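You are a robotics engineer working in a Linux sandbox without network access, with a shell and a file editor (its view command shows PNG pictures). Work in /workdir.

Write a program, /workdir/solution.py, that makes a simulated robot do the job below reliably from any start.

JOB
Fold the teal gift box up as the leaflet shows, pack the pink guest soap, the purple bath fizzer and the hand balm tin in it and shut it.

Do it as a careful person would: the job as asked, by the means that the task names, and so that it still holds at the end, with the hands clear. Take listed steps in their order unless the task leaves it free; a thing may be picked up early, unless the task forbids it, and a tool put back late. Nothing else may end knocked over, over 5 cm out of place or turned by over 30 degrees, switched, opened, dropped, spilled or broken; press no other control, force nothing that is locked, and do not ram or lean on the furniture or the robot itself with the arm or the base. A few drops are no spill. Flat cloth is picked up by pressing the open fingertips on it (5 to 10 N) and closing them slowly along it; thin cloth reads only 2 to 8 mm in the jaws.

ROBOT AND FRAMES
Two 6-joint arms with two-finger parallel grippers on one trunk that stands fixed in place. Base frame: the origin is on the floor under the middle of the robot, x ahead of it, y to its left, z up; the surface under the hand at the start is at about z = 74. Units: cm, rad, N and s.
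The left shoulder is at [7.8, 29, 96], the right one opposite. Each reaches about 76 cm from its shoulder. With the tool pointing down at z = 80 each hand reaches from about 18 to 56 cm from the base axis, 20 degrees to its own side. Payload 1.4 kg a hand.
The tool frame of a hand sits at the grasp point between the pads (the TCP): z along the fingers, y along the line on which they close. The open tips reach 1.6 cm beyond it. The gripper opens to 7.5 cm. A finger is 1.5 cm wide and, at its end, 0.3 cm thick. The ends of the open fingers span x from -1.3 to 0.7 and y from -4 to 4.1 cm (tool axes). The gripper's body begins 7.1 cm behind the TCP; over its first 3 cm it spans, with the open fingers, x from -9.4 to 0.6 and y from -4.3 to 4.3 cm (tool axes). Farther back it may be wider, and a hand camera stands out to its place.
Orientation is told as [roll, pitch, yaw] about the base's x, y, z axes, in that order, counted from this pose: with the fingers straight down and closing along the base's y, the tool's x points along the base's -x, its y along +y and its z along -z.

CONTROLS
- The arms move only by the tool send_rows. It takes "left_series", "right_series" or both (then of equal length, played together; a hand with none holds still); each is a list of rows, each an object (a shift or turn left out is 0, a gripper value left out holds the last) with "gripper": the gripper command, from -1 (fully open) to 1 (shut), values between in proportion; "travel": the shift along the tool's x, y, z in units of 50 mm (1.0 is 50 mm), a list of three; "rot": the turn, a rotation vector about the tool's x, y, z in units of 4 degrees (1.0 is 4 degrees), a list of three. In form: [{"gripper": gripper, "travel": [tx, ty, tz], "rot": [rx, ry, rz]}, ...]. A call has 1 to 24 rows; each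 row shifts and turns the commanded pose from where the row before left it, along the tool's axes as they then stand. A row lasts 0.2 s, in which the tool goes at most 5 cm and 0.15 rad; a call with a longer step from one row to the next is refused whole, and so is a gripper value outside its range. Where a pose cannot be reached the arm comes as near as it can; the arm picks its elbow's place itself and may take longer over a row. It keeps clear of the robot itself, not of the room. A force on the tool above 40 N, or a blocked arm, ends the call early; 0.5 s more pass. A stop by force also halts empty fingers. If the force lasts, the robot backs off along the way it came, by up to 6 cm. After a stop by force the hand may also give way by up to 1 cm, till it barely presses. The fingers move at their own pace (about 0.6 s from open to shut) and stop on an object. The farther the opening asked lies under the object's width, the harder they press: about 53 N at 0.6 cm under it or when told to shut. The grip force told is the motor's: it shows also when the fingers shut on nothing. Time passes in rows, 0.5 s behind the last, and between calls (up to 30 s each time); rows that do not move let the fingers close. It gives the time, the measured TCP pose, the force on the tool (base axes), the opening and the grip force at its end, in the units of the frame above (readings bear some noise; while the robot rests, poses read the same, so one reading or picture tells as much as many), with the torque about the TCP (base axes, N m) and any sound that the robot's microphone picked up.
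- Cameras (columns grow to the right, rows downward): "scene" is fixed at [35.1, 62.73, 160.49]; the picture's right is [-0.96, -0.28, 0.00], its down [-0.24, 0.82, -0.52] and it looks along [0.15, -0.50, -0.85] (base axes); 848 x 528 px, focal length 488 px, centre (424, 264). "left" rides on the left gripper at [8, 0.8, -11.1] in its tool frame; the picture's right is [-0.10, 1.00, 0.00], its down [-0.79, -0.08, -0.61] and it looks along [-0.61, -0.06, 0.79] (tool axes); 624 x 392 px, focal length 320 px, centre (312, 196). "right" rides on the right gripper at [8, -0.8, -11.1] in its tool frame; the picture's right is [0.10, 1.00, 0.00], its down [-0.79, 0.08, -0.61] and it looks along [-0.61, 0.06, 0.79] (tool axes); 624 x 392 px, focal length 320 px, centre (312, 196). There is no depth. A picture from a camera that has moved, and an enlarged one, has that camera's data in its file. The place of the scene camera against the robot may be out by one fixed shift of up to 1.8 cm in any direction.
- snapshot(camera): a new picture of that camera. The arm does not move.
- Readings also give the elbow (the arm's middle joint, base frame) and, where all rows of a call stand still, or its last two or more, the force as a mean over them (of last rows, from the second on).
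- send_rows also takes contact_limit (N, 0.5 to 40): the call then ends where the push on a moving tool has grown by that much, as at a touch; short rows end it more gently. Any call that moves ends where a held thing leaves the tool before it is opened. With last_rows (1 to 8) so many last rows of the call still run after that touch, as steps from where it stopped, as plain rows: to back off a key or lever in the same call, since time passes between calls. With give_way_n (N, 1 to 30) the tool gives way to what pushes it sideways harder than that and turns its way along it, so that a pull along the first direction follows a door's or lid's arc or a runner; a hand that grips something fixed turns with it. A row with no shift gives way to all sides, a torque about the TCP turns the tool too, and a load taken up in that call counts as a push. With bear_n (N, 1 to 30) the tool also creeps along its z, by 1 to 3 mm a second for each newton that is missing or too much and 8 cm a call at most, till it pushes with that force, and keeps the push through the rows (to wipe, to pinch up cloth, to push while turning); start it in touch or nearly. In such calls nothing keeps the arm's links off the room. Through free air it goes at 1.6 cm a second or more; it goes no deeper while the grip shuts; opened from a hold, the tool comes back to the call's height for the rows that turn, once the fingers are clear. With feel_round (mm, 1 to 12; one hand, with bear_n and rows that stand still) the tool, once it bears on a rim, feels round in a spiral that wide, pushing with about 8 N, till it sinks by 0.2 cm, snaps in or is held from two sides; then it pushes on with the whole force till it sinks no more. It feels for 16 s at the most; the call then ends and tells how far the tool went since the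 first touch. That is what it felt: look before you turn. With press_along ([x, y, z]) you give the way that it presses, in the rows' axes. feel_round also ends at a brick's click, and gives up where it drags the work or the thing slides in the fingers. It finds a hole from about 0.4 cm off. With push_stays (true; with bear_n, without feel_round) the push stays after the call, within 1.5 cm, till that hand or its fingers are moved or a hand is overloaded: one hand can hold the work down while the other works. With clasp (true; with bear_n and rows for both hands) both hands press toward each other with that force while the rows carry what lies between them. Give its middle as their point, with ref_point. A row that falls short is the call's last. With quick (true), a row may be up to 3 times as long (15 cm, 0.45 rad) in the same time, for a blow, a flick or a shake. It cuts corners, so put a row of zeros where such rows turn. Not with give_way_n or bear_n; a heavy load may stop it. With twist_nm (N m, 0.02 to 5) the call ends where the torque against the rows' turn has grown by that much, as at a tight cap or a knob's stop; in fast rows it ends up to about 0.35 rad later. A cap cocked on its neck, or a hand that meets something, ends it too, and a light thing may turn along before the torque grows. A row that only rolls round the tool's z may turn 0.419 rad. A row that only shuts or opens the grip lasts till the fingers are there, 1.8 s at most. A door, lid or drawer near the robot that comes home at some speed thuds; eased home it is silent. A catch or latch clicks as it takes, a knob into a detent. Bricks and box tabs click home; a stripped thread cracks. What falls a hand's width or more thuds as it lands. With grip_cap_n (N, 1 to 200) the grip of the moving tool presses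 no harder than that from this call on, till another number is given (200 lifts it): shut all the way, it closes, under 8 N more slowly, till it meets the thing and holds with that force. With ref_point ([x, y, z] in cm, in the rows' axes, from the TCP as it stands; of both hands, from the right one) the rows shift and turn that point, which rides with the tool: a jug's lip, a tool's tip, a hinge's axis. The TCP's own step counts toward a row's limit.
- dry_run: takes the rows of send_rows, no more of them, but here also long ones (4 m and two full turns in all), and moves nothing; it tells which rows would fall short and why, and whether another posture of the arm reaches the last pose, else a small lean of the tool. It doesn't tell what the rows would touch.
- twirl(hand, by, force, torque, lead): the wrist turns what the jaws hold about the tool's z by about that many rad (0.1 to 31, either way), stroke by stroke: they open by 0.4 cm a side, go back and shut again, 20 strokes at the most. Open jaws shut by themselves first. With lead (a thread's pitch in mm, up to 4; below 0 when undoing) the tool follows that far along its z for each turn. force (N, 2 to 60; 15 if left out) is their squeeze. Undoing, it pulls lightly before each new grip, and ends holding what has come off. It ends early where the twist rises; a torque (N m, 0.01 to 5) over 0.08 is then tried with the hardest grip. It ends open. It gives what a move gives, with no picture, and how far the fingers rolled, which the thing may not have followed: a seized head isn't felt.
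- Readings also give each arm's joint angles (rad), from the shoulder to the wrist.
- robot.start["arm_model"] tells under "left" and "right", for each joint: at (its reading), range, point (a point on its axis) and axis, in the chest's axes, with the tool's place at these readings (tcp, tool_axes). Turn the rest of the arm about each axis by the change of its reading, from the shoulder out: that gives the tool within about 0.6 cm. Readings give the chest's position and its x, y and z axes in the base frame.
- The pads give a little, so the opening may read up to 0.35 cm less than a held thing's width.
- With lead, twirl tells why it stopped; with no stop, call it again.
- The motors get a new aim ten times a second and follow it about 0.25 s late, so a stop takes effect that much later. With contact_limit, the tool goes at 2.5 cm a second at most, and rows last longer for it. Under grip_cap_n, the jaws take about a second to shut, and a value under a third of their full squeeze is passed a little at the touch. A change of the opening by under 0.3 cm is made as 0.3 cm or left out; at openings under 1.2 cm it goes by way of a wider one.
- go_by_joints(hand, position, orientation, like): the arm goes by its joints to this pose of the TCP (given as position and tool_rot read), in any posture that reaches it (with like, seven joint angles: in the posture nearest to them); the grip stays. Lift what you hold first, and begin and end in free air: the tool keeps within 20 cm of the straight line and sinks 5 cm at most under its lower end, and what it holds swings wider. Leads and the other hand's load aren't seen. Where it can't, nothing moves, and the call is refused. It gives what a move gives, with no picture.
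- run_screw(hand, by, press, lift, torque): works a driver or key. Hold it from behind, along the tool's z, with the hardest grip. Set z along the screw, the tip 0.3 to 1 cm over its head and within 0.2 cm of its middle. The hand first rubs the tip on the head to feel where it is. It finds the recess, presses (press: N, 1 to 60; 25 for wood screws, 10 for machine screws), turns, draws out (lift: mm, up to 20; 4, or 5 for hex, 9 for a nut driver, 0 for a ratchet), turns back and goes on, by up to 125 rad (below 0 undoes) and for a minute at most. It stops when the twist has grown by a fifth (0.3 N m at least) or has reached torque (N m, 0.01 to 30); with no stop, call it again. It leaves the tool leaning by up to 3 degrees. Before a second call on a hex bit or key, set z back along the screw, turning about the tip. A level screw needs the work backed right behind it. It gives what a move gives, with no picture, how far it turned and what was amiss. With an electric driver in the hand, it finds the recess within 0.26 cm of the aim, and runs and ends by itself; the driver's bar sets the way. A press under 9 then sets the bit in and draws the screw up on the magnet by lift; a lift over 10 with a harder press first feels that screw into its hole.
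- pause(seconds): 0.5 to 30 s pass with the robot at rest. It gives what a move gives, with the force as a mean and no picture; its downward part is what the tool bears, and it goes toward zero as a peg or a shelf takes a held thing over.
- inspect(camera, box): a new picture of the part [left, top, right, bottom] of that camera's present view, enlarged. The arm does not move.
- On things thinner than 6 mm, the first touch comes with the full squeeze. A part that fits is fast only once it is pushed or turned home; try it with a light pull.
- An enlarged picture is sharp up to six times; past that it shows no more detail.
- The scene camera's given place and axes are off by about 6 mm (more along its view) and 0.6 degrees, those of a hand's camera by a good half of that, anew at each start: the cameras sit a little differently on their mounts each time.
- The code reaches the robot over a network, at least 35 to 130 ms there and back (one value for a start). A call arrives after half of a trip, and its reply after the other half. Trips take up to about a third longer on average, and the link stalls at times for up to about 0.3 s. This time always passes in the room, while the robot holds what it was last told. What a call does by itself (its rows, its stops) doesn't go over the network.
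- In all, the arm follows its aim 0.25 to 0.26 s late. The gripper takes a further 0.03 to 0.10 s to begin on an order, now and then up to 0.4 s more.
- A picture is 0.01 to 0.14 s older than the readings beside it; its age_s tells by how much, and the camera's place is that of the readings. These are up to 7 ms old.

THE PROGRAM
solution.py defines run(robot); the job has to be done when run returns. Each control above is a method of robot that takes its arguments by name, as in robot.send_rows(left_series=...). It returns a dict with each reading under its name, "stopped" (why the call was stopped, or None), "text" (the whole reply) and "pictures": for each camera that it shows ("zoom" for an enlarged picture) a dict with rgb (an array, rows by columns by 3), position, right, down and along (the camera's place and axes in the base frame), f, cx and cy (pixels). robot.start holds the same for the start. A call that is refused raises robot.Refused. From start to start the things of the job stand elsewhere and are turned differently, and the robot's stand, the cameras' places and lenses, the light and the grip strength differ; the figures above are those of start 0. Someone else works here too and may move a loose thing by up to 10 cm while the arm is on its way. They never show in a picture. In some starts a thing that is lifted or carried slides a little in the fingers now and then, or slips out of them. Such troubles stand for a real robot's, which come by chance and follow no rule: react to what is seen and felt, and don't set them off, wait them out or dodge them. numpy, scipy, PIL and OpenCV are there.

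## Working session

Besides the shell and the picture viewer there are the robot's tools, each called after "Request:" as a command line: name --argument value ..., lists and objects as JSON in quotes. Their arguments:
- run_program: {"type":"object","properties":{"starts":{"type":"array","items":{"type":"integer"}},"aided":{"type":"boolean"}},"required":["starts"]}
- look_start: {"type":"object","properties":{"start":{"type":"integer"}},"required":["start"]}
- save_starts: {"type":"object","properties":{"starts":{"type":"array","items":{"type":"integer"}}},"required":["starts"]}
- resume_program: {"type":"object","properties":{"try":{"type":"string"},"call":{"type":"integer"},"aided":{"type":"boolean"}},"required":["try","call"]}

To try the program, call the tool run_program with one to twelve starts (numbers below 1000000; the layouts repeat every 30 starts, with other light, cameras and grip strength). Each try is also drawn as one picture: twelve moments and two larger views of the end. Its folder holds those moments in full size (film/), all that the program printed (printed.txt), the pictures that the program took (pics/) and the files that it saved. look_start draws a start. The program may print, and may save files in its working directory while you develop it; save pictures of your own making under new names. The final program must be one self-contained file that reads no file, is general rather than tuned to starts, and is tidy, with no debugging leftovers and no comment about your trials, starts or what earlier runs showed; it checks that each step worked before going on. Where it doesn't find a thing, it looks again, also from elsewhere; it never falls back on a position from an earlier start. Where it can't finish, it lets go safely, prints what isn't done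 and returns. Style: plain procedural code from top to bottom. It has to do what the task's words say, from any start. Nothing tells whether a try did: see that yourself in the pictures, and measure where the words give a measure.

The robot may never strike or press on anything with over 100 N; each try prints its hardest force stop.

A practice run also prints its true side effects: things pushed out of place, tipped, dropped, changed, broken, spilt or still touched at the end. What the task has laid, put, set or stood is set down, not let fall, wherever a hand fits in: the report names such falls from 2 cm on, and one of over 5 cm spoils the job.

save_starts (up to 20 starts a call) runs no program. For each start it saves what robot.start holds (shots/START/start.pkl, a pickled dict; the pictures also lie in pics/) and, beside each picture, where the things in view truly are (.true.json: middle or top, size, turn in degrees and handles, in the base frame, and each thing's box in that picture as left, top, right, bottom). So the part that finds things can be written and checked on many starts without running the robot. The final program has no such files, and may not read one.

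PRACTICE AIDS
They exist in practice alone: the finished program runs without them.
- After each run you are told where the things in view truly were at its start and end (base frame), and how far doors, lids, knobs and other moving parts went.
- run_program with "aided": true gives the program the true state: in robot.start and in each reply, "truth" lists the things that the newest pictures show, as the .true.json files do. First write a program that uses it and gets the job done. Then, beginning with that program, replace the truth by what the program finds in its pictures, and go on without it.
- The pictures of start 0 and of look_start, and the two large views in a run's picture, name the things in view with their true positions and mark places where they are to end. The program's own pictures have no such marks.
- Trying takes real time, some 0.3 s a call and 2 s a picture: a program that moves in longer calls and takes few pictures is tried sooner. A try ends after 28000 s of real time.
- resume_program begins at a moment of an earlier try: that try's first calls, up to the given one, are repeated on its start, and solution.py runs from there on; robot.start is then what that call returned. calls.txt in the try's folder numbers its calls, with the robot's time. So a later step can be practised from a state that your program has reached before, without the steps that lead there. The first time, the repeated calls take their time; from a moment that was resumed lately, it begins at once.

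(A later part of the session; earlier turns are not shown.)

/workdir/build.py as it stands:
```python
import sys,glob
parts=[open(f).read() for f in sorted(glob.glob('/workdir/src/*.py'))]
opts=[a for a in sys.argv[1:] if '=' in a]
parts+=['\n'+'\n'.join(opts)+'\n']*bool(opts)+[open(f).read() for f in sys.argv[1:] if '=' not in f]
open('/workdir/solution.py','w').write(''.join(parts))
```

Request:
run_program --starts '[50,52,55,56,58,59]' --aided true

```text
start 50: the program ran to its end; ended at 250 s after 120 calls; force stops 1, the hardest at 40 N; side effects: none; picture: runs/094_start50/film.png
truly, at the start (base frame, cm): teal gift box middle [41.7, 17.9, 74.1], turned -4.0 degrees; pink guest soap middle [69.2, -14.9, 75.2], turned -91.0 degrees; teal gift box inside top [41.7, 18.0, 74.3], turned -4.0 degrees; purple bath fizzer middle [50.2, -19.8, 75.1], turned -136.0 degrees; hand balm tin middle [59.8, -9.0, 75.0], turned -117.0 degrees; teal gift box left side middle [29.4, 18.8, 74.1], turned to 0.0 degrees (shut 90.0, open 0.0); teal gift box left front ear middle [28.6, 8.0, 74.1], turned to -0.0 degrees (shut 90.0, open 0.0); teal gift box front wall middle [40.9, 7.1, 74.1], turned to -0.0 degrees (shut 90.0, open 0.0); teal gift box wall top middle [40.7, 4.1, 74.1], turned to -0.0 degrees (shut 90.0, open 0.0); teal gift box left back ear middle [30.2, 29.5, 74.1], turned to 0.0 degrees (shut 90.0, open 0.0); teal gift box inner wall middle [40.5, 1.1, 74.1], turned to -0.0 degrees (shut 90.0, open 0.0); teal gift box back wall middle [42.5, 28.7, 74.1], turned to -0.0 degrees (shut 90.0, open 0.0); teal gift box right side middle [54.0, 17.0, 74.1], turned to 0.0 degrees (shut 90.0, open 0.0); teal gift box right front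 ear middle [53.2, 6.2, 74.1], turned to -0.0 degrees (shut 90.0, open 0.0); teal gift box left lid wing middle [32.1, 40.1, 74.1], turned to 0.0 degrees (shut 90.0, open 0.0); teal gift box lid middle [43.2, 38.9, 74.1], turned to 0.0 degrees (shut 90.0, open 0.0)
truly, at the end (base frame, cm): teal gift box middle [41.7, 17.9, 74.1], turned -4.0 degrees; pink guest soap middle [55.3, -22.2, 76.5], turned -73.0 degrees; teal gift box inside top [41.7, 18.0, 74.3], turned -4.0 degrees; purple bath fizzer middle [40.9, -37.7, 75.1], turned -143.0 degrees; hand balm tin middle [48.6, -37.5, 75.0], turned -127.0 degrees; teal gift box left side middle [29.4, 18.8, 74.1], turned to 0.0 degrees (shut 90.0, open 0.0); teal gift box left back ear middle [30.2, 29.5, 74.1], turned to 0.0 degrees (shut 90.0, open 0.0); teal gift box left front ear middle [28.6, 8.0, 74.1], turned to -0.0 degrees (shut 90.0, open 0.0); teal gift box back wall middle [42.5, 28.7, 74.1], turned to -0.0 degrees (shut 90.0, open 0.0); teal gift box left lid wing middle [32.1, 40.1, 74.1], turned to 0.0 degrees (shut 90.0, open 0.0); teal gift box front wall middle [40.9, 7.1, 74.1], turned to -0.0 degrees (shut 90.0, open 0.0); teal gift box wall top middle [40.7, 4.1, 74.1], turned to -0.0 degrees (shut 90.0, open 0.0); teal gift box lid middle [43.2, 38.9, 74.1], turned to 0.0 degrees (shut 90.0, open 0.0); teal gift box inner wall middle [40.5, 1.1, 74.1], turned to -0.0 degrees (shut 90.0, open 0.0); teal gift box right side middle [54.0, 17.0, 74.1], turned to 0.0 degrees (shut 90.0, open 0.0); teal gift box right back ear middle [54.7, 27.7, 74.1], turned to 0.0 degrees (shut 90.0, open 0.0)
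truly, parts that move: teal gift box left side turns from 90 (shut) to 0 (open) degrees: 0 at the start, 0 to 0 on the way, 0 at the end; teal gift box left front ear turns from 90 (shut) to 0 (open) degrees: -0 at the start, -0 to -0 on the way, -0 at the end; teal gift box front wall turns from 90 (shut) to 0 (open) degrees: -0 at the start, -0 to -0 on the way, -0 at the end; teal gift box wall top turns from 90 (shut) to 0 (open) degrees: -0 at the start, -0 to -0 on the way, -0 at the end; teal gift box left back ear turns from 90 (shut) to 0 (open) degrees: 0 at the start, 0 to 0 on the way, 0 at the end; teal gift box inner wall turns from 90 (shut) to 0 (open) degrees: -0 at the start, -0 to -0 on the way, -0 at the end; teal gift box back wall turns from 90 (shut) to 0 (open) degrees: -0 at the start, -0 to -0 on the way, -0 at the end; teal gift box right side turns from 90 (shut) to 0 (open) degrees: 0 at the start, 0 to 0 on the way, 0 at the end
Trouble with the soap: stopped in row 9 (right hand): the force on the tool passed its limit at 40 N (the readings are from after the stop); the commanded pose is now the measured one.
Trouble with the soap: it isn't in the fingers.
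Stopped, since the soap didn't get to its place. Not done: making room, the side walls, the ears, the front wall, the lid's creases, packing, shutting the box.

start 52: the program ran to its end; ended at 924 s after 433 calls; force stops 0; side effects: none; picture: runs/094_start52/film.png
truly, at the start (base frame, cm): teal gift box middle [48.4, 14.4, 74.1], turned 10.0 degrees; pink guest soap middle [63.4, -15.8, 75.2], turned -111.0 degrees; teal gift box inside top [48.4, 14.6, 74.3], turned 10.0 degrees; purple bath fizzer middle [35.4, -20.5, 75.1], turned -90.0 degrees; hand balm tin middle [54.4, -21.8, 75.0], turned 154.0 degrees; teal gift box left front ear middle [38.1, 1.7, 74.1], turned to -0.0 degrees (shut 90.0, open 0.0); teal gift box left side middle [36.3, 12.3, 74.1], turned to 0.0 degrees (shut 90.0, open 0.0); teal gift box left back ear middle [34.4, 22.9, 74.1], turned to 0.0 degrees (shut 90.0, open 0.0); teal gift box inner wall middle [51.3, -2.1, 74.1], turned to -0.0 degrees (shut 90.0, open 0.0); teal gift box wall top middle [50.8, 0.8, 74.1], turned to -0.0 degrees (shut 90.0, open 0.0); teal gift box front wall middle [50.3, 3.7, 74.1], turned to -0.0 degrees (shut 90.0, open 0.0); teal gift box back wall middle [46.5, 25.1, 74.1], turned to -0.0 degrees (shut 90.0, open 0.0); teal gift box left lid wing middle [33.6, 33.6, 74.1], turned to 0.0 degrees (shut 90.0, open 0.0); teal gift box right front ear middle [62.4, 5.9, 74.1], turned to -0.0 degrees (shut 90.0, open 0.0); teal gift box lid middle [44.8, 35.2, 74.1], turned to 0.0 degrees (shut 90.0, open 0.0); teal gift box right side middle [60.5, 16.5, 74.1], turned to 0.0 degrees (shut 90.0, open 0.0)
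truly, at the end (base frame, cm): teal gift box left lid wing middle [32.8, -6.0, 77.4], turned to 98.7 degrees (shut 90.0, open 0.0); teal gift box left side middle [32.0, -6.4, 76.8], turned to 89.7 degrees (shut 90.0, open 0.0); teal gift box lid middle [41.6, -5.0, 79.4], turned to 92.8 degrees (shut 90.0, open 0.0); teal gift box left back ear middle [34.4, 1.6, 76.8], turned to 89.5 degrees (shut 90.0, open 0.0); teal gift box wall top middle [42.2, -13.6, 79.4], turned to 93.6 degrees (shut 90.0, open 0.0); teal gift box lid flap middle [42.2, -12.8, 77.1], turned to 86.9 degrees (shut 90.0, open 0.0); teal gift box inner wall middle [42.2, -13.2, 76.8], turned to 85.6 degrees (shut 90.0, open 0.0); teal gift box front wall middle [42.2, -13.9, 76.8], turned to 89.5 degrees (shut 90.0, open 0.0); teal gift box back wall middle [41.1, 2.5, 76.8], turned to 87.7 degrees (shut 90.0, open 0.0); teal gift box right lid wing middle [50.5, -4.7, 77.4], turned to 99.0 degrees (shut 90.0, open 0.0); teal gift box right side middle [51.3, -5.1, 76.8], turned to 90.1 degrees (shut 90.0, open 0.0)
truly, parts that move: teal gift box left front ear turns from 90 (shut) to 0 (open) degrees: -0 at the start, -78.9 to 148.6 on the way, 89.6 at the end; teal gift box left side turns from 90 (shut) to 0 (open) degrees: 0 at the start, 0 to 161.4 on the way, 89.7 at the end; teal gift box left back ear turns from 90 (shut) to 0 (open) degrees: 0 at the start, -78.9 to 145.4 on the way, 89.5 at the end; teal gift box inner wall turns from 90 (shut) to 0 (open) degrees: -0 at the start, -0 to 109.8 on the way, 85.6 at the end; teal gift box wall top turns from 90 (shut) to 0 (open) degrees: -0 at the start, -0.1 to 97 on the way, 93.6 at the end; teal gift box front wall turns from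 90 (shut) to 0 (open) degrees: -0 at the start, -0.4 to 90.5 on the way, 89.5 at the end; teal gift box back wall turns from 90 (shut) to 0 (open) degrees: -0 at the start, -1 to 90.5 on the way, 87.7 at the end; teal gift box left lid wing turns from 90 (shut) to 0 (open) degrees: 0 at the start, 0 to 172 on the way, 98.7 at the end
The box is folded, packed and shut.

start 55: the program ran to its end; ended at 1063 s after 482 calls; force stops 0; side effects: none; picture: runs/094_start55/film.png
truly, at the start (base frame, cm): teal gift box middle [44.9, 13.3, 74.1], turned -144.0 degrees; pink guest soap middle [27.4, -7.6, 75.2], turned -153.0 degrees; teal gift box inside top [45.0, 13.2, 74.3], turned -144.0 degrees; purple bath fizzer middle [34.6, -16.2, 75.1], turned -174.0 degrees; hand balm tin middle [42.9, -24.4, 75.0], turned -143.0 degrees; teal gift box right front ear middle [28.6, 14.8, 74.1], turned to -0.0 degrees (shut 90.0, open 0.0); teal gift box right side middle [34.9, 6.1, 74.1], turned to 0.0 degrees (shut 90.0, open 0.0); teal gift box front wall middle [38.5, 22.1, 74.1], turned to -0.0 degrees (shut 90.0, open 0.0); teal gift box wall top middle [36.8, 24.5, 74.1], turned to -0.0 degrees (shut 90.0, open 0.0); teal gift box inner wall middle [35.1, 26.9, 74.1], turned to -0.0 degrees (shut 90.0, open 0.0); teal gift box right back ear middle [41.3, -2.6, 74.1], turned to 0.0 degrees (shut 90.0, open 0.0); teal gift box back wall middle [51.3, 4.6, 74.1], turned to -0.0 degrees (shut 90.0, open 0.0); teal gift box right lid wing middle [48.4, -10.6, 74.1], turned to 0.0 degrees (shut 90.0, open 0.0); teal gift box left front ear middle [48.5, 29.3, 74.1], turned to -0.0 degrees (shut 90.0, open 0.0); teal gift box left side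 middle [54.9, 20.6, 74.1], turned to 0.0 degrees (shut 90.0, open 0.0); teal gift box left back ear middle [61.2, 11.9, 74.1], turned to 0.0 degrees (shut 90.0, open 0.0)
truly, at the end (base frame, cm): teal gift box left lid wing middle [32.3, -6.2, 77.1], turned to 98.6 degrees (shut 90.0, open 0.0); teal gift box left side middle [31.5, -6.7, 76.8], turned to 89.7 degrees (shut 90.0, open 0.0); teal gift box lid middle [41.1, -5.4, 79.2], turned to 94.2 degrees (shut 90.0, open 0.0); teal gift box left back ear middle [34.0, 1.3, 76.8], turned to 89.5 degrees (shut 90.0, open 0.0); teal gift box wall top middle [41.6, -14.0, 79.5], turned to 85.7 degrees (shut 90.0, open 0.0); teal gift box inner wall middle [41.6, -13.6, 76.9], turned to 93.5 degrees (shut 90.0, open 0.0); teal gift box lid flap middle [41.6, -13.1, 76.7], turned to 85.6 degrees (shut 90.0, open 0.0); teal gift box front wall middle [41.7, -14.3, 76.8], turned to 89.5 degrees (shut 90.0, open 0.0); teal gift box back wall middle [40.7, 2.1, 76.8], turned to 87.8 degrees (shut 90.0, open 0.0); teal gift box right side middle [50.8, -5.6, 76.8], turned to 90.0 degrees (shut 90.0, open 0.0)
truly, parts that move: teal gift box right front ear turns from 90 (shut) to 0 (open) degrees: -0 at the start, -78.9 to 119.7 on the way, 89.6 at the end; teal gift box right side turns from 90 (shut) to 0 (open) degrees: 0 at the start, 0 to 161.7 on the way, 90 at the end; teal gift box front wall turns from 90 (shut) to 0 (open) degrees: -0 at the start, -1.3 to 90.5 on the way, 89.5 at the end; teal gift box wall top turns from 90 (shut) to 0 (open) degrees: -0 at the start, -0.1 to 97.5 on the way, 85.7 at the end; teal gift box inner wall turns from 90 (shut) to 0 (open) degrees: -0 at the start, -0 to 111.7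 on the way, 93.5 at the end; teal gift box right back ear turns from 90 (shut) to 0 (open) degrees: 0 at the start, -78.9 to 117.7 on the way, 89.5 at the end; teal gift box back wall turns from 90 (shut) to 0 (open) degrees: -0 at the start, -1.2 to 90.5 on the way, 87.8 at the end; teal gift box right lid wing turns from 90 (shut) to 0 (open) degrees: 0 at the start, 0 to 172 on the way, 99.2 at the end
Trouble with starting a crease of the lid: stopped in row 7 (right hand): the held thing left the tool; the commanded pose is now the measured one.
The box is folded, packed and shut.

start 56: the program ran to its end; ended at 899 s after 427 calls; force stops 0; side effects: none; picture: runs/094_start56/film.png
truly, at the start (base frame, cm): teal gift box middle [50.8, 4.2, 74.1], turned 9.0 degrees; pink guest soap middle [41.8, -34.9, 75.2], turned 50.0 degrees; teal gift box inside top [50.7, 4.4, 74.3], turned 9.0 degrees; purple bath fizzer middle [25.2, -24.2, 75.1], turned 33.0 degrees; hand balm tin middle [59.9, -20.6, 75.0], turned 75.0 degrees; teal gift box left side middle [38.6, 2.3, 74.1], turned to 0.0 degrees (shut 90.0, open 0.0); teal gift box left back ear middle [36.9, 12.9, 74.1], turned to 0.0 degrees (shut 90.0, open 0.0); teal gift box left front ear middle [40.3, -8.3, 74.1], turned to -0.0 degrees (shut 90.0, open 0.0); teal gift box left lid wing middle [36.3, 23.7, 74.1], turned to 0.0 degrees (shut 90.0, open 0.0); teal gift box back wall middle [49.1, 14.9, 74.1], turned to -0.0 degrees (shut 90.0, open 0.0); teal gift box front wall middle [52.4, -6.5, 74.1], turned to -0.0 degrees (shut 90.0, open 0.0); teal gift box wall top middle [52.9, -9.4, 74.1], turned to -0.0 degrees (shut 90.0, open 0.0); teal gift box lid middle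 [47.5, 25.1, 74.1], turned to 0.0 degrees (shut 90.0, open 0.0); teal gift box inner wall middle [53.4, -12.3, 74.1], turned to -0.0 degrees (shut 90.0, open 0.0); teal gift box right side middle [62.9, 6.1, 74.1], turned to 0.0 degrees (shut 90.0, open 0.0); teal gift box lid flap middle [46.0, 34.8, 74.1], turned to 0.0 degrees (shut 90.0, open 0.0)
truly, at the end (base frame, cm): teal gift box left lid wing middle [32.2, -6.8, 77.2], turned to 98.3 degrees (shut 90.0, open 0.0); teal gift box left side middle [31.4, -7.3, 76.8], turned to 89.7 degrees (shut 90.0, open 0.0); teal gift box lid middle [41.0, -6.1, 79.2], turned to 93.9 degrees (shut 90.0, open 0.0); teal gift box left back ear middle [34.0, 0.7, 76.8], turned to 89.5 degrees (shut 90.0, open 0.0); teal gift box wall top middle [41.4, -14.7, 79.4], turned to 92.1 degrees (shut 90.0, open 0.0); teal gift box lid flap middle [41.4, -13.9, 76.8], turned to 85.9 degrees (shut 90.0, open 0.0); teal gift box inner wall middle [41.4, -14.3, 76.8], turned to 87.1 degrees (shut 90.0, open 0.0); teal gift box front wall middle [41.4, -15.0, 76.8], turned to 89.5 degrees (shut 90.0, open 0.0); teal gift box back wall middle [40.7, 1.4, 76.8], turned to 87.8 degrees (shut 90.0, open 0.0); teal gift box right side middle [50.7, -6.4, 76.8], turned to 90.0 degrees (shut 90.0, open 0.0)
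truly, parts that move: teal gift box left side turns from 90 (shut) to 0 (open) degrees: 0 at the start, 0 to 161.6 on the way, 89.7 at the end; teal gift box left back ear turns from 90 (shut) to 0 (open) degrees: 0 at the start, -78.9 to 160.7 on the way, 89.5 at the end; teal gift box left front ear turns from 90 (shut) to 0 (open) degrees: -0 at the start, -78.9 to 148.7 on the way, 89.6 at the end; teal gift box left lid wing turns from 90 (shut) to 0 (open) degrees: 0 at the start, 0 to 171.9 on the way, 98.3 at the end; teal gift box back wall turns from 90 (shut) to 0 (open) degrees: -0 at the start, -0.9 to 90.5 on the way, 87.8 at the end; teal gift box front wall turns from 90 (shut) to 0 (open) degrees: -0 at the start, -3 to 90.5 on the way, 89.5 at the end; teal gift box wall top turns from 90 (shut) to 0 (open) degrees: -0 at the start, -0.1 to 97.3 on the way, 92.1 at the end; teal gift box lid turns from 90 (shut) to 0 (open) degrees: 0 at the start, -1.2 to 94.7 on the way, 93.9 at the end
The box is folded, packed and shut.

start 58: the program ran to its end; ended at 952 s after 438 calls; force stops 0; side effects: none; picture: runs/094_start58/film.png
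truly, at the start (base frame, cm): teal gift box middle [39.7, 27.4, 74.1], turned 31.0 degrees; pink guest soap middle [34.3, -5.8, 75.2], turned -86.0 degrees; teal gift box inside top [39.7, 27.5, 74.3], turned 31.0 degrees; purple bath fizzer middle [47.7, -1.5, 75.1], turned 93.0 degrees; hand balm tin middle [63.7, 10.9, 75.0], turned 24.0 degrees; teal gift box left side middle [29.2, 21.0, 74.1], turned to 0.0 degrees (shut 90.0, open 0.0); teal gift box left back ear middle [23.7, 30.2, 74.1], turned to 0.0 degrees (shut 90.0, open 0.0); teal gift box back wall middle [34.1, 36.6, 74.1], turned to -0.0 degrees (shut 90.0, open 0.0); teal gift box left front ear middle [34.8, 11.8, 74.1], turned to -0.0 degrees (shut 90.0, open 0.0); teal gift box front wall middle [45.3, 18.1, 74.1], turned to -0.0 degrees (shut 90.0, open 0.0); teal gift box left lid wing middle [19.0, 39.9, 74.1], turned to 0.0 degrees (shut 90.0, open 0.0); teal gift box wall top middle [46.9, 15.5, 74.1], turned to -0.0 degrees (shut 90.0, open 0.0); teal gift box lid middle [28.8, 45.5, 74.1], turned to -0.0 degrees (shut 90.0, open 0.0); teal gift box right side middle [50.3, 33.7, 74.1], turned to -0.0 degrees (shut 90.0, open 0.0); teal gift box inner wall middle [48.4, 13.0, 74.1], turned to -0.0 degrees (shut 90.0, open 0.0); teal gift box right back ear middle [44.7, 42.9, 74.1], turned to 0.0 degrees (shut 90.0, open 0.0)
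truly, at the end (base frame, cm): teal gift box left lid wing middle [32.2, -6.1, 77.2], turned to 98.8 degrees (shut 90.0, open 0.0); teal gift box left side middle [31.4, -6.5, 76.8], turned to 89.7 degrees (shut 90.0, open 0.0); teal gift box lid middle [41.0, -5.2, 79.2], turned to 93.8 degrees (shut 90.0, open 0.0); teal gift box left back ear middle [33.8, 1.5, 76.8], turned to 89.5 degrees (shut 90.0, open 0.0); teal gift box wall top middle [41.6, -13.7, 79.4], turned to 91.1 degrees (shut 90.0, open 0.0); teal gift box lid flap middle [41.5, -12.9, 76.8], turned to 86.0 degrees (shut 90.0, open 0.0); teal gift box inner wall middle [41.6, -13.4, 76.8], turned to 88.1 degrees (shut 90.0, open 0.0); teal gift box front wall middle [41.6, -14.1, 76.8], turned to 89.5 degrees (shut 90.0, open 0.0); teal gift box back wall middle [40.5, 2.3, 76.8], turned to 87.8 degrees (shut 90.0, open 0.0); teal gift box right side middle [50.7, -5.3, 76.8], turned to 90.1 degrees (shut 90.0, open 0.0)
truly, parts that move: teal gift box left side turns from 90 (shut) to 0 (open) degrees: 0 at the start, 0 to 161.6 on the way, 89.7 at the end; teal gift box left back ear turns from 90 (shut) to 0 (open) degrees: 0 at the start, -78.9 to 158.6 on the way, 89.5 at the end; teal gift box back wall turns from 90 (shut) to 0 (open) degrees: -0 at the start, -1.3 to 90.5 on the way, 87.8 at the end; teal gift box left front ear turns from 90 (shut) to 0 (open) degrees: -0 at the start, -78.9 to 152.7 on the way, 89.6 at the end; teal gift box front wall turns from 90 (shut) to 0 (open) degrees: -0 at the start, -0.4 to 90.4 on the way, 89.5 at the end; teal gift box left lid wing turns from 90 (shut) to 0 (open) degrees: 0 at the start, 0 to 172 on the way, 98.8 at the end; teal gift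 box wall top turns from 90 (shut) to 0 (open) degrees: -0 at the start, -0.1 to 97.2 on the way, 91.1 at the end; teal gift box lid turns from 90 (shut) to 0 (open) degrees: -0 at the start, -1.2 to 94.3 on the way, 93.8 at the end
The box is folded, packed and shut.

start 59: the program ran to its end; ended at 923 s after 419 calls; force stops 0; side effects: none; picture: runs/094_start59/film.png
truly, at the start (base frame, cm): teal gift box middle [43.9, -1.7, 74.1], turned -25.0 degrees; pink guest soap middle [37.7, -25.6, 75.2], turned -85.0 degrees; teal gift box inside top [43.9, -1.6, 74.3], turned -25.0 degrees; purple bath fizzer middle [50.9, -35.9, 75.1], turned -27.0 degrees; hand balm tin middle [62.8, -25.0, 75.0], turned -106.0 degrees; teal gift box left side middle [32.7, 3.5, 74.1], turned to 0.0 degrees (shut 90.0, open 0.0); teal gift box left front ear middle [28.2, -6.2, 74.1], turned to -0.0 degrees (shut 90.0, open 0.0); teal gift box left back ear middle [37.3, 13.2, 74.1], turned to 0.0 degrees (shut 90.0, open 0.0); teal gift box front wall middle [39.3, -11.5, 74.1], turned to -0.0 degrees (shut 90.0, open 0.0); teal gift box wall top middle [38.0, -14.2, 74.1], turned to -0.0 degrees (shut 90.0, open 0.0); teal gift box inner wall middle [36.8, -16.9, 74.1], turned to -0.0 degrees (shut 90.0, open 0.0); teal gift box back wall middle [48.5, 8.1, 74.1], turned to -0.0 degrees (shut 90.0, open 0.0); teal gift box left lid wing middle [42.8, 22.5, 74.1], turned to 0.0 degrees (shut 90.0, open 0.0); teal gift box right side middle [55.0, -7.0, 74.1], turned to 0.0 degrees (shut 90.0, open 0.0); teal gift box right front ear middle [50.4, -16.7, 74.1], turned to -0.0 degrees (shut 90.0, open 0.0); teal gift box lid middle [52.9, 17.4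, 74.1], turned to 0.0 degrees (shut 90.0, open 0.0)
truly, at the end (base frame, cm): teal gift box left lid wing middle [33.5, -5.5, 77.1], turned to 98.3 degrees (shut 90.0, open 0.0); teal gift box left side middle [32.8, -6.0, 76.8], turned to 89.7 degrees (shut 90.0, open 0.0); teal gift box lid middle [42.4, -4.5, 79.2], turned to 94.3 degrees (shut 90.0, open 0.0); teal gift box left back ear middle [35.1, 2.1, 76.8], turned to 89.5 degrees (shut 90.0, open 0.0); teal gift box wall top middle [43.1, -13.0, 79.5], turned to 86.6 degrees (shut 90.0, open 0.0); teal gift box inner wall middle [43.1, -12.6, 76.9], turned to 92.6 degrees (shut 90.0, open 0.0); teal gift box lid flap middle [43.0, -12.1, 76.7], turned to 85.5 degrees (shut 90.0, open 0.0); teal gift box front wall middle [43.1, -13.3, 76.8], turned to 89.5 degrees (shut 90.0, open 0.0); teal gift box back wall middle [41.7, 3.1, 76.8], turned to 87.8 degrees (shut 90.0, open 0.0); teal gift box right side middle [52.1, -4.3, 76.8], turned to 89.9 degrees (shut 90.0, open 0.0)
truly, parts that move: teal gift box left side turns from 90 (shut) to 0 (open) degrees: 0 at the start, 0 to 161.5 on the way, 89.7 at the end; teal gift box left front ear turns from 90 (shut) to 0 (open) degrees: -0 at the start, -78.9 to 150.1 on the way, 89.6 at the end; teal gift box left back ear turns from 90 (shut) to 0 (open) degrees: 0 at the start, -78.9 to 160 on the way, 89.5 at the end; teal gift box front wall turns from 90 (shut) to 0 (open) degrees: -0 at the start, -2.6 to 90.5 on the way, 89.5 at the end; teal gift box wall top turns from 90 (shut) to 0 (open) degrees: -0 at the start, -0.1 to 97.7 on the way, 86.6 at the end; teal gift box inner wall turns from 90 (shut) to 0 (open) degrees: -0 at the start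, -0 to 108.8 on the way, 92.6 at the end; teal gift box back wall turns from 90 (shut) to 0 (open) degrees: -0 at the start, -2.1 to 90.5 on the way, 87.8 at the end; teal gift box left lid wing turns from 90 (shut) to 0 (open) degrees: 0 at the start, 0 to 171.7 on the way, 98.3 at the end
The box is folded, packed and shut.
```

```bash
cd /workdir && python3 build.py; ./sm.sh; python3 lidstat.py 94
```

```text
== 094_start50
  box [41.2 18.1] -4 off [-0.5 0.2 -0.2] edge 28.4 6.5
   1.0@34  STOP 153.5 stopped in row 9 (right hand): the force on the tool passed its limit at 40 N (the readings are from after the stop)
   1.0@34 !! Trouble with the soap: stopped in row 9 (right hand): the force on the tool passed its limit at 40 N (the readings are from after the stop)
   1.0@34 !! Trouble with the soap: it isn't in the fingers.
   1.0@34 !! Stopped, since the soap didn't get to its place. Not done: making room, the side walls, the ears, the front wall, the lid's creases, packing, shutt
   strokes 6 agmin 0.99 
== 094_start52
  box [48.1 13.9] 9 off [-0.3 -0.5 -1.1] edge 28.5 -7.0
   7.1@407 !! The box is folded, packed and shut.
   strokes 2 agmin 0.95 side-=90/91 side+=95/92 be+=90/86 fe-=84/86 fe+=86/86 be-=88/86 front=88/90 back=28/28 wing-=100/99 wing+=107/99 flap=64/62 back=88/88 lid=92/93 flap=60/87
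== 094_start55
  box [45.3 13.] -144 off [0.4 -0.3 -0.4] edge 20.3 -3.0
   5.1@296  STOP 684.0 stopped in row 7 (right hand): the held thing left the tool
   5.1@296  MISS left 0.6 [0.09, 1.17, 0.64, 1.47, 1.04, -1.55] retreat:2<stand_clear:8
   5.1@296 !! Trouble with starting a crease of the lid: stopped in row 7 (right hand): the held thing left the tool
   7.1@456 !! The box is folded, packed and shut.
   strokes 9 agmin 0.96 side-=91/92 side+=95/92 be+=90/86 fe-=86/87 fe+=86/86 be-=91/87 front=88/90 back=28/28 wing-=100/99 wing+=104/100 flap=66/59 back=89/88 lid=92/94 flap=59/86
== 094_start56
  box [50.9 4.7] 9 off [0.1 0.5 0.3] edge 20.0 0.0
   7.1@401 !! The box is folded, packed and shut.
   strokes 3 agmin 0.96 side-=91/92 side+=95/92 be+=91/86 fe-=82/84 fe+=85/86 be-=91/88 front=90/90 back=27/28 wing-=101/99 wing+=104/99 flap=62/60 back=91/88 lid=92/94 flap=56/86
== 094_start58
  box [40.3 27.2] 31 off [0.6 -0.2 -0.5] edge 25.8 3.0
   7.1@412 !! The box is folded, packed and shut.
   strokes 3 agmin 0.92 side-=90/91 side+=94/91 be+=89/86 fe-=86/87 fe+=86/86 be-=87/83 front=90/90 back=28/28 wing-=100/99 wing+=103/99 flap=69/60 back=88/88 lid=92/94 flap=86/86
== 094_start59
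  box [43.2 -2.3] -27 off [-0.7 -0.6 -1.8] edge 26.3 -3.5
   7.1@393 !! The box is folded, packed and shut.
   strokes 2 agmin 0.95 side-=92/92 side+=95/92 be+=90/86 fe-=84/86 fe+=86/85 be-=90/88 front=89/90 back=29/30 wing-=101/99 wing+=104/99 flap=63/60 back=91/88 lid=89/94 flap=61/86
094 52 | tip56 r6.5 lid57 fl62 b0.4 [57 73 up-0.8] [61 123 up-0.7] [83 113 up1.2] ez3.0 b0.3 OK
094 55 | tip60 r6.5 lid61 fl59 b0.1 [61 73 up-1.0] [60 126 up-1.0] [81 114 up0.7] ez3.5 b-0.1 OK
094 56 | tip56 r6.1 lid56 fl60 b0.1 [56 66 up-1.8] [56 118 up-1.9] [84 112 up1.3] ez2.8 b-0.0 OK
094 58 | tip59 r6.5 lid62 fl60 b0.3 [62 71 up0.3] [67 125 up1.0] [83 113 up1.5] ez3.0 b0.3 OK
094 59 | tip61 r6.0 lid62 fl60 b0.4 [62 67 up-1.6] [62 117 up-1.4] [76 115 up-0.8] ez4.8 b0.3 OK
```

```bash
cd /workdir; ls runs/094_start50; cat runs/094_start50/log.txt | head -80; cat src/h_things.py
```

```text
calls.txt
cp_1.0.pkl
film
film.png
log.txt
look_081.pkl
look_118.pkl
map.pkl
pics
printed.txt
solution.py
steps.txt
thing_036.pkl
thing_038.pkl
thing_046.pkl
thing_048.pkl
thing_056.pkl
thing_058.pkl
thing_063.pkl
thing_065.pkl
thing_070.pkl
thing_072.pkl
thing_083.pkl
thing_085.pkl
thing_090.pkl
thing_092.pkl
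thing_097.pkl
thing_099.pkl
thing_104.pkl
thing_106.pkl
thing_109.pkl
thing_111.pkl
thing_120.pkl
box [41.2 18.1] -4 off [-0.5 0.2 -0.2] edge 28.4 6.5 dq [0.1 0. 0.3 1.1 2.3 2.6] [-0.3 0.6 -0.1 1.3 -0. 0.6] misfit 1.9 14 [6.5 28.2 109.] [96.5 -57.2 21.4]
CP 1.0 call 34 t61 clear_table
 thing36 soap (array([67. , -14.8]), 88, 743) err [-1.6 -0.1 -0.8]
 thing38 fizzer (array([49.4, -20.1]), 0, 4216) err [-0.2 -0.5 -0.]
 thing48 tin (array([59.2, -9.]), 0, 3830) err [-0. -0.2 -0.]
 thing58 soap (array([67.6, -15.1]), 90, 2371) err [-1. -0.3 1.2]
 stroke right [67.2 -15.2] [58.4 -20.] lean 40
 thing63 soap (array([66.6, -14.8]), 90, 657) err [-1.6 -0.1 2.2]
 thing65 soap (array([67.2, -15.3]), -92, 2550) err [-1. -0.5 0.2]
 stroke right [66.9 -15.5] [58.1 -20.2] lean 25
 thing70 soap (array([66.9, -15.1]), 87, 678) err [-1.4 0. -0.8]
 thing72 soap (array([67.3, -15.6]), 90, 2490) err [-1. -0.5 2.2]
 stroke right [66.9 -15.8] [58.1 -20.5] lean 25
 STOP 153.5 stopped in row 9 (right hand): the force on the tool passed its limit at 40 N (the readings are from after the stop); the commanded pose is now the measured one
!! Trouble with the soap: stopped in row 9 (right hand): the force on the tool passed its limit at 40 N (the readings are from after the stop); the commanded pose is now the measured one.
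 look81 [41.1 18.1] -4 ag0.99 err[-0.1 0.] -0.0
 thing83 soap (array([67.1, -15.6]), 92, 491) err [-1.5 -0.2 3.2]
 thing85 soap (array([67.4, -16.]), -90, 2456) err [-1.2 -0.5 1.2]
 stroke right [67.1 -16.2] [58.2 -20.7] lean 25
 thing90 soap (array([67.3, -15.6]), 90, 691) err [-1.3 -0.1 1.2]
 thing92 soap (array([67.6, -16.1]), 91, 2446) err [-1. -0.5 2.2]
 stroke right [67.2 -16.2] [58.3 -20.7] lean 25
 thing97 soap (array([62.4, -17.5]), 94, 992) err [1.4 0. 5.2]
 thing99 soap (array([62.1, -17.9]), 88, 3919) err [1.2 -0.4 -0.8]
 stroke right [61.8 -18.1] [53. -22.9] lean 25
 thing104 soap (array([56. , -22.2]), 82, 1244) err [1.6 -0.4 0.2]
 thing106 soap (array([54.4, -19.9]), 98, 2809) err [-0. 1.9 16.2]
 thing109 soap (array([54.9, -23.1]), 95, 2998) err [0.5 -1.3 13.2]
 thing111 soap (array([54.9, -23.1]), 107, 3623) err [0.6 -1.2 25.2]
!! Trouble with the soap: it isn't in the fingers.
 look118 [41. 18.2] -4 ag0.99 err[-0.1 0.] -0.0
 thing120 soap (array([55.9, -22.2]), 101, 1082) err [1.2 -0.2 -5.8]
!! Stopped, since the soap didn't get to its place. Not done: making room, the side walls, the ears, the front wall, the lid's creases, packing, shutting the box.
END wall 264 cpu 16


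# ---------------------------------------------------------------- the things to pack

def ring(radius):
    return [radius * heading(angle)[:2] for angle in range(0, 360, 20)]


def solid(outline, heights):
    return np.array([(*point, z) for point in outline for z in heights])


# shape: the part that has the thing's colour; size: its length and width; slot: its place in the box
THINGS = {"soap": {"shape": solid(both_halves([(3.8, -2.4), (3.8, 2.4)]), (1.2, 2.4)), "size": (7.8, 5.0), "slot": (-0.3, 3.6)},
          "fizzer": {"shape": solid(ring(2.35), (0.6, 2.2)), "size": (4.8, 4.8), "slot": (-5.6, -2.9)},
          "tin": {"shape": solid(ring(2.15), (2.0,)), "size": (5.2, 5.2), "slot": (5.3, -2.8)}}


def find_thing(rig, picture, name):
    """The thing's pose in a picture, and how many pixels bear it out; None if it doesn't show."""
    masks, shape = colour_masks(picture, rig["wood"][picture["hand"]]), THINGS[name]["shape"]
    own = cv2.morphologyEx(masks[name].astype(np.uint8), cv2.MORPH_CLOSE, np.ones((3, 3), np.uint8))
    if name == "soap":
        own[cv2.dilate(masks["fizzer"].astype(np.uint8), np.ones((11, 11), np.uint8)) > 0] = 0
    votes = np.where(own > 0, 1, -1 * (masks["table"] | masks["card"])).astype(np.int8)
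    above, seen = from_above(picture, picture["pose"], own.astype(np.float32), 2.0)
    above = cv2.blur(above * (seen & (GROUND[..., 0] < 76) & (on_table(rig, GROUND) > -2)), (13, 13))
    if above.max() < 0.08:
        return None

    def covering(x):
        return silhouette(picture, [apply(flat_pose(*x), shape)])

    def score(x):
        return cv2.sumElems(votes * covering(x).view(np.int8))[0]

    at = GROUND[np.unravel_index(above.argmax(), above.shape)][:2]
    yaws = range(0, 180, 30) if name == "soap" else [0]
    x, best = max((climb(score, (*at, yaw), (1.2, 1.2, 16 * (name == "soap")), 5) for yaw in yaws), key=lambda fit: fit[1])
    return (flat_pose(*x), best) if best > max(60, 0.25 * covering(x).sum()) else None


def has_moved(rig, name, T):
    return np.linalg.norm(T[:2, 3] - rig["things"][name][:2, 3]) > 2.5


def find_things(rig, names):
    """Looks for things from one place after another, till each has been seen."""
    missing = set(names)
    last = np.clip(np.mean([T[1, 3] for name, T in rig["things"].items() if name in names] or -20), -38, -8)
    for hand, x, y in (("right", 25, last), ("right", 32, -8), ("right", 36, -32), ("left", 32, 12), ("left", 26, 34)):
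        make_room(rig, hand, y)
        transit(rig, {hand: lookout(rig, hand, x, y)})
        picture = take(rig, hand)
        for name in THINGS:
            found = find_thing(rig, picture, name)
            if found:
                missing.discard(name)
                if name not in rig["things"] or has_moved(rig, name, found[0]):
                    rig["things"][name] = found[0]
        if not missing:
            return
    raise RuntimeError(f"not found: {', '.join(sorted(missing))}")


def gap_to_things(rig, name, points):
    """The least distance of points from the things other than the named one."""
    gaps = [np.inf]
    for other_name, T in rig["things"].items():
        if other_name != name:
            local, half = np.abs(apply(inv(T), points)[:, :2]), np.array(THINGS[other_name]["size"]) / 2
            radius = 0.5 if other_name == "soap" else half[0]
            gaps.append(np.linalg.norm(np.maximum(local - half + radius, 0), axis=1).min() - radius)
    return min(gaps)


def fingers_fit(rig, name, T, width):
    """Whether the fingers, opened so far, are clear of the other things and of the box's walls."""
    points = apply(T, [(x, s * (width / 2 + 0.3), 1.6 - up) for s in (-1, 1) for up in range(5) for x in (0.6, -0.5 - 0.9 * up)])
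    poses = panel_poses(rig["folds"])
    walls = np.concatenate([apply(rig["box"] @ P, RIM["at"][RIM["panel"] == k]) for k, P in enumerate(poses.values())])
    gaps = np.linalg.norm(walls[walls[:, 2] > TABLE + 1.5, None, :2] - points[points[:, 2] < TABLE + 5.8, :2], axis=-1)
    return gap_to_things(rig, name, points[points[:, 2] < TABLE + 2.8]) > 0.5 and gaps.min(initial=9) > 0.6


def grasps(rig, name, leans):
    """The right hand's poses that can take a thing, the handiest first: a few for each lean."""
    thing, poses = rig["things"][name], []
    easy = 180 + bearing(thing[:2, 3] - SHOULDER["right"]) / 2
    faces = yaw_of(thing) + np.array([0, 180]) if name == "soap" else easy + np.arange(-100, 101, 20)
    for lean in leans:
        tools = (tool_at(thing[:3, 3] + (0.6 + abs(lean) / 150) * UP - lean / 80 * heading(face), aim(face, lean, face + 180))
                 for face in sorted(faces, key=lambda f: abs(wrap(f - easy))))
        able = (T for T in tools if fingers_fit(rig, name, T, 7.5) and fits(rig, "right", T) and reaches(rig, "right", raised(T, 7)))
        poses += [T for _, T in zip(range(2), able)]
    return poses


def plan_carry(rig, name, places, leans):
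    """The hand's poses for taking a thing and for setting it down on the first of the places that will do, or None."""
    thing, (length, width) = rig["things"][name], THINGS[name]["size"]
    outline = solid(both_halves([(length / 2, v * width / 2) for v in (-1, 0, 1)]) + [(0, width / 2), (0, -width / 2)]
                    if name == "soap" else ring(width / 2), (0,))
    poses = grasps(rig, name, leans)
    for at, face in places:
        for T in poses:
            move = pose(None, at - thing[:3, 3]) @ about(thing[:3, 3], UP * np.radians(face - yaw_of(T)))
            if (gap_to_things(rig, name, apply(move @ thing, outline)) > 0.5 and fingers_fit(rig, name, move @ T, width + 1)
                    and fits(rig, "right", move @ T) and reaches(rig, "right", raised(move @ T, 7))):
                return T, move @ T
    return None


def draw_nearer(rig, name):
    """Slides a thing that can't be taken where it lies, with the fingertips on its top."""
    at = rig["things"][name][:3, 3]
    best = bearing(np.array([40, -30]) - at[:2])
    for length in (10, 6):
        for direction in best + np.array([0, -25, 25, -50, 50, -80, 80, -120, 120]):
            track = at + np.linspace(0, length, 4)[:, None] * heading(direction)
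            if rig["folds"]["front"] > 45 and (np.abs(apply(inv(rig["box"]), track[-1])[:2]) < (17, 15.5)).all():
                continue
            if gap_to_things(rig, name, track[1:]) > THINGS[name]["size"][0] / 2 + 0.5 and on_table(rig, track[-1]) > 5:
                points = track + 0.4 * heading(direction) + THINGS[name]["shape"][:, 2].max() * UP
                plan = plan_stroke(rig, points, (8, 25, -15, 40, -28, 52, 62))
                if plan:
                    stroke(rig, *plan, points, 4, 2.5)
                    return
    raise RuntimeError(f"the {name} can't be reached")


def approach(rig, name, places, leans):
    """Brings the hand over a thing and looks again from there. Gives the plan for carrying it, or None."""
    hand = "right"
    rig["tip"][hand] = TIP
    plan = plan_carry(rig, name, places, leans)
    for _ in range(3):
        at = rig["things"][name][:3, 3]
        over = tool_at((max(at[0], 30), at[1], TABLE + 9), aim(180 + bearing(at[:2] - SHOULDER[hand]), 10, 0))
        view = plain(raised(plan[0], 5), 7.5) if plan else within_reach(rig, hand, over)
        make_room(rig, hand, max(at[1], plan[1][1, 3]) if plan else at[1])
        transit(rig, {hand: view})
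        found = find_thing(rig, take(rig, hand), name)
        if not found:
            break
        moved, rig["things"][name] = has_moved(rig, name, found[0]), found[0]
        plan = plan_carry(rig, name, places, leans)
        if not moved:
            return plan
    raise RuntimeError("it isn't where it was")


def carry(rig, name, A, B, height):
    """Takes a thing with the hand at A and sets it down with the hand at B."""
    hand, width = "right", THINGS[name]["size"][1]
    if rows_between(actual(rig, hand), A, 9, 0.5) > 1:
        make_room(rig, hand, max(A[1, 3], B[1, 3]))
        transit(rig, {hand: plain(raised(A, 5), 7.5)})
    glide(rig, {hand: [plain(raised(A, 3.5)), plain(A)]}, 1.5)
    if abs(grip(rig, hand, 0, grip_cap_n=15) - width + 0.1) > 0.6:
        raise RuntimeError("it isn't in the fingers")
    glide(rig, {hand: [plain(raised(A, height)), plain(raised(B, height))]}, 2.5)
    glide(rig, {hand: [plain(raised(B, 0.5)), plain(B), (B, -1.5 * UP, None)]}, 1.3)
    if actual(rig, hand)[2, 3] > B[2, 3] + 1.6:
        glide(rig, {hand: [plain(raised(B, height)), plain(raised(A, height)), plain(A)]}, 2)
        raise RuntimeError("something is in its place")
    grip(rig, hand, width + 1)
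    glide(rig, {hand: [plain(raised(B, height + 1))]}, 2)
    rig["things"][name] = B @ inv(A) @ rig["things"][name]


def move_thing(rig, name, arrived, places, leans, height):
    """Carries a thing to one of the places, or first draws it nearer, until it is seen to have arrived.
    What has only got there by a mishap is set down anew."""
    mishap = False
    for _ in range(7):
        if arrived(rig["things"][name]) and not mishap:
            return
        try:
            plan, mishap = approach(rig, name, places(), leans), False
            if plan:
                carry(rig, name, *plan, height)
            elif not arrived(rig["things"][name]):
                draw_nearer(rig, name)
        except RuntimeError as error:
            mishap = True
            print(f"Trouble with the {name}: {error}.")
            stand_clear(rig)
            look(rig, {})
        find_things(rig, [name])
    if not arrived(rig["things"][name]):
        raise RuntimeError(f"the {name} didn't get to its place")


def free_spots(rig, name):
    """Places on the right of the table where a thing is out of the way and easy to take, the best first."""
    spots = GROUND[::4, ::4].reshape(-1, 3)
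    spots = spots[(spots[:, 1] < -29) & (spots[:, 0] > 31) & (on_table(rig, spots) > 6) & (on_grid(rig["room"], spots) > 6)
                  & (np.linalg.norm(spots[:, :2] - SHOULDER["right"], axis=1) < 53)]
    spots = [spot for spot in spots if gap_to_things(rig, name, spot[None]) > THINGS[name]["size"][0] / 2 + 2.2]
    return [(spot, 180) for spot in sorted(spots, key=lambda s: abs(s[1] + 37) + 0.1 * abs(s[0] - 36))[:25]]


def clear_table(rig):
    """Sets the things aside, the nearest first, to make room for folding."""
    def aside(T):
        return T[1, 3] < -28.5 and (T[1, 3] < -32 or not free_spots(rig, name) or free_spots(rig, name)[0][0][1] > -34)

    find_things(rig, THINGS)
    for name in sorted(THINGS, key=lambda n: np.linalg.norm(rig["things"][n][:2, 3] - SHOULDER["right"])):
        move_thing(rig, name, aside, lambda: free_spots(rig, name), (12, 0, 22, -15, 31, 39, -25), 3.5)


def in_box(rig, T):
    return (np.abs(apply(inv(rig["box"]), T[:3, 3])[:2]) < (7.5, 6)).all()


def slots(rig, name):
    """Places in the box, from the thing's own outward."""
    own = np.array(THINGS[name]["slot"])
    reach = (8.2 - THINGS[name]["size"][0] / 2) * np.linspace(-1, 1, 7)
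    spots = sorted([own] + [np.array([u, v]) for u in reach for v in (-3, -1, 1, 3.6)], key=lambda s: np.linalg.norm(s - own))
    return [(apply(rig["box"], (*spot, THICK)), yaw_of(rig["box"]) + 180) for spot in spots]


def pack(rig):
    find_things(rig, THINGS)
    for name in 2 * list(THINGS):         # the second round is for what has left the box meanwhile
        move_thing(rig, name, lambda T: in_box(rig, T), lambda: slots(rig, name), (15, 5, 22), 7)
    look(rig, {})
```

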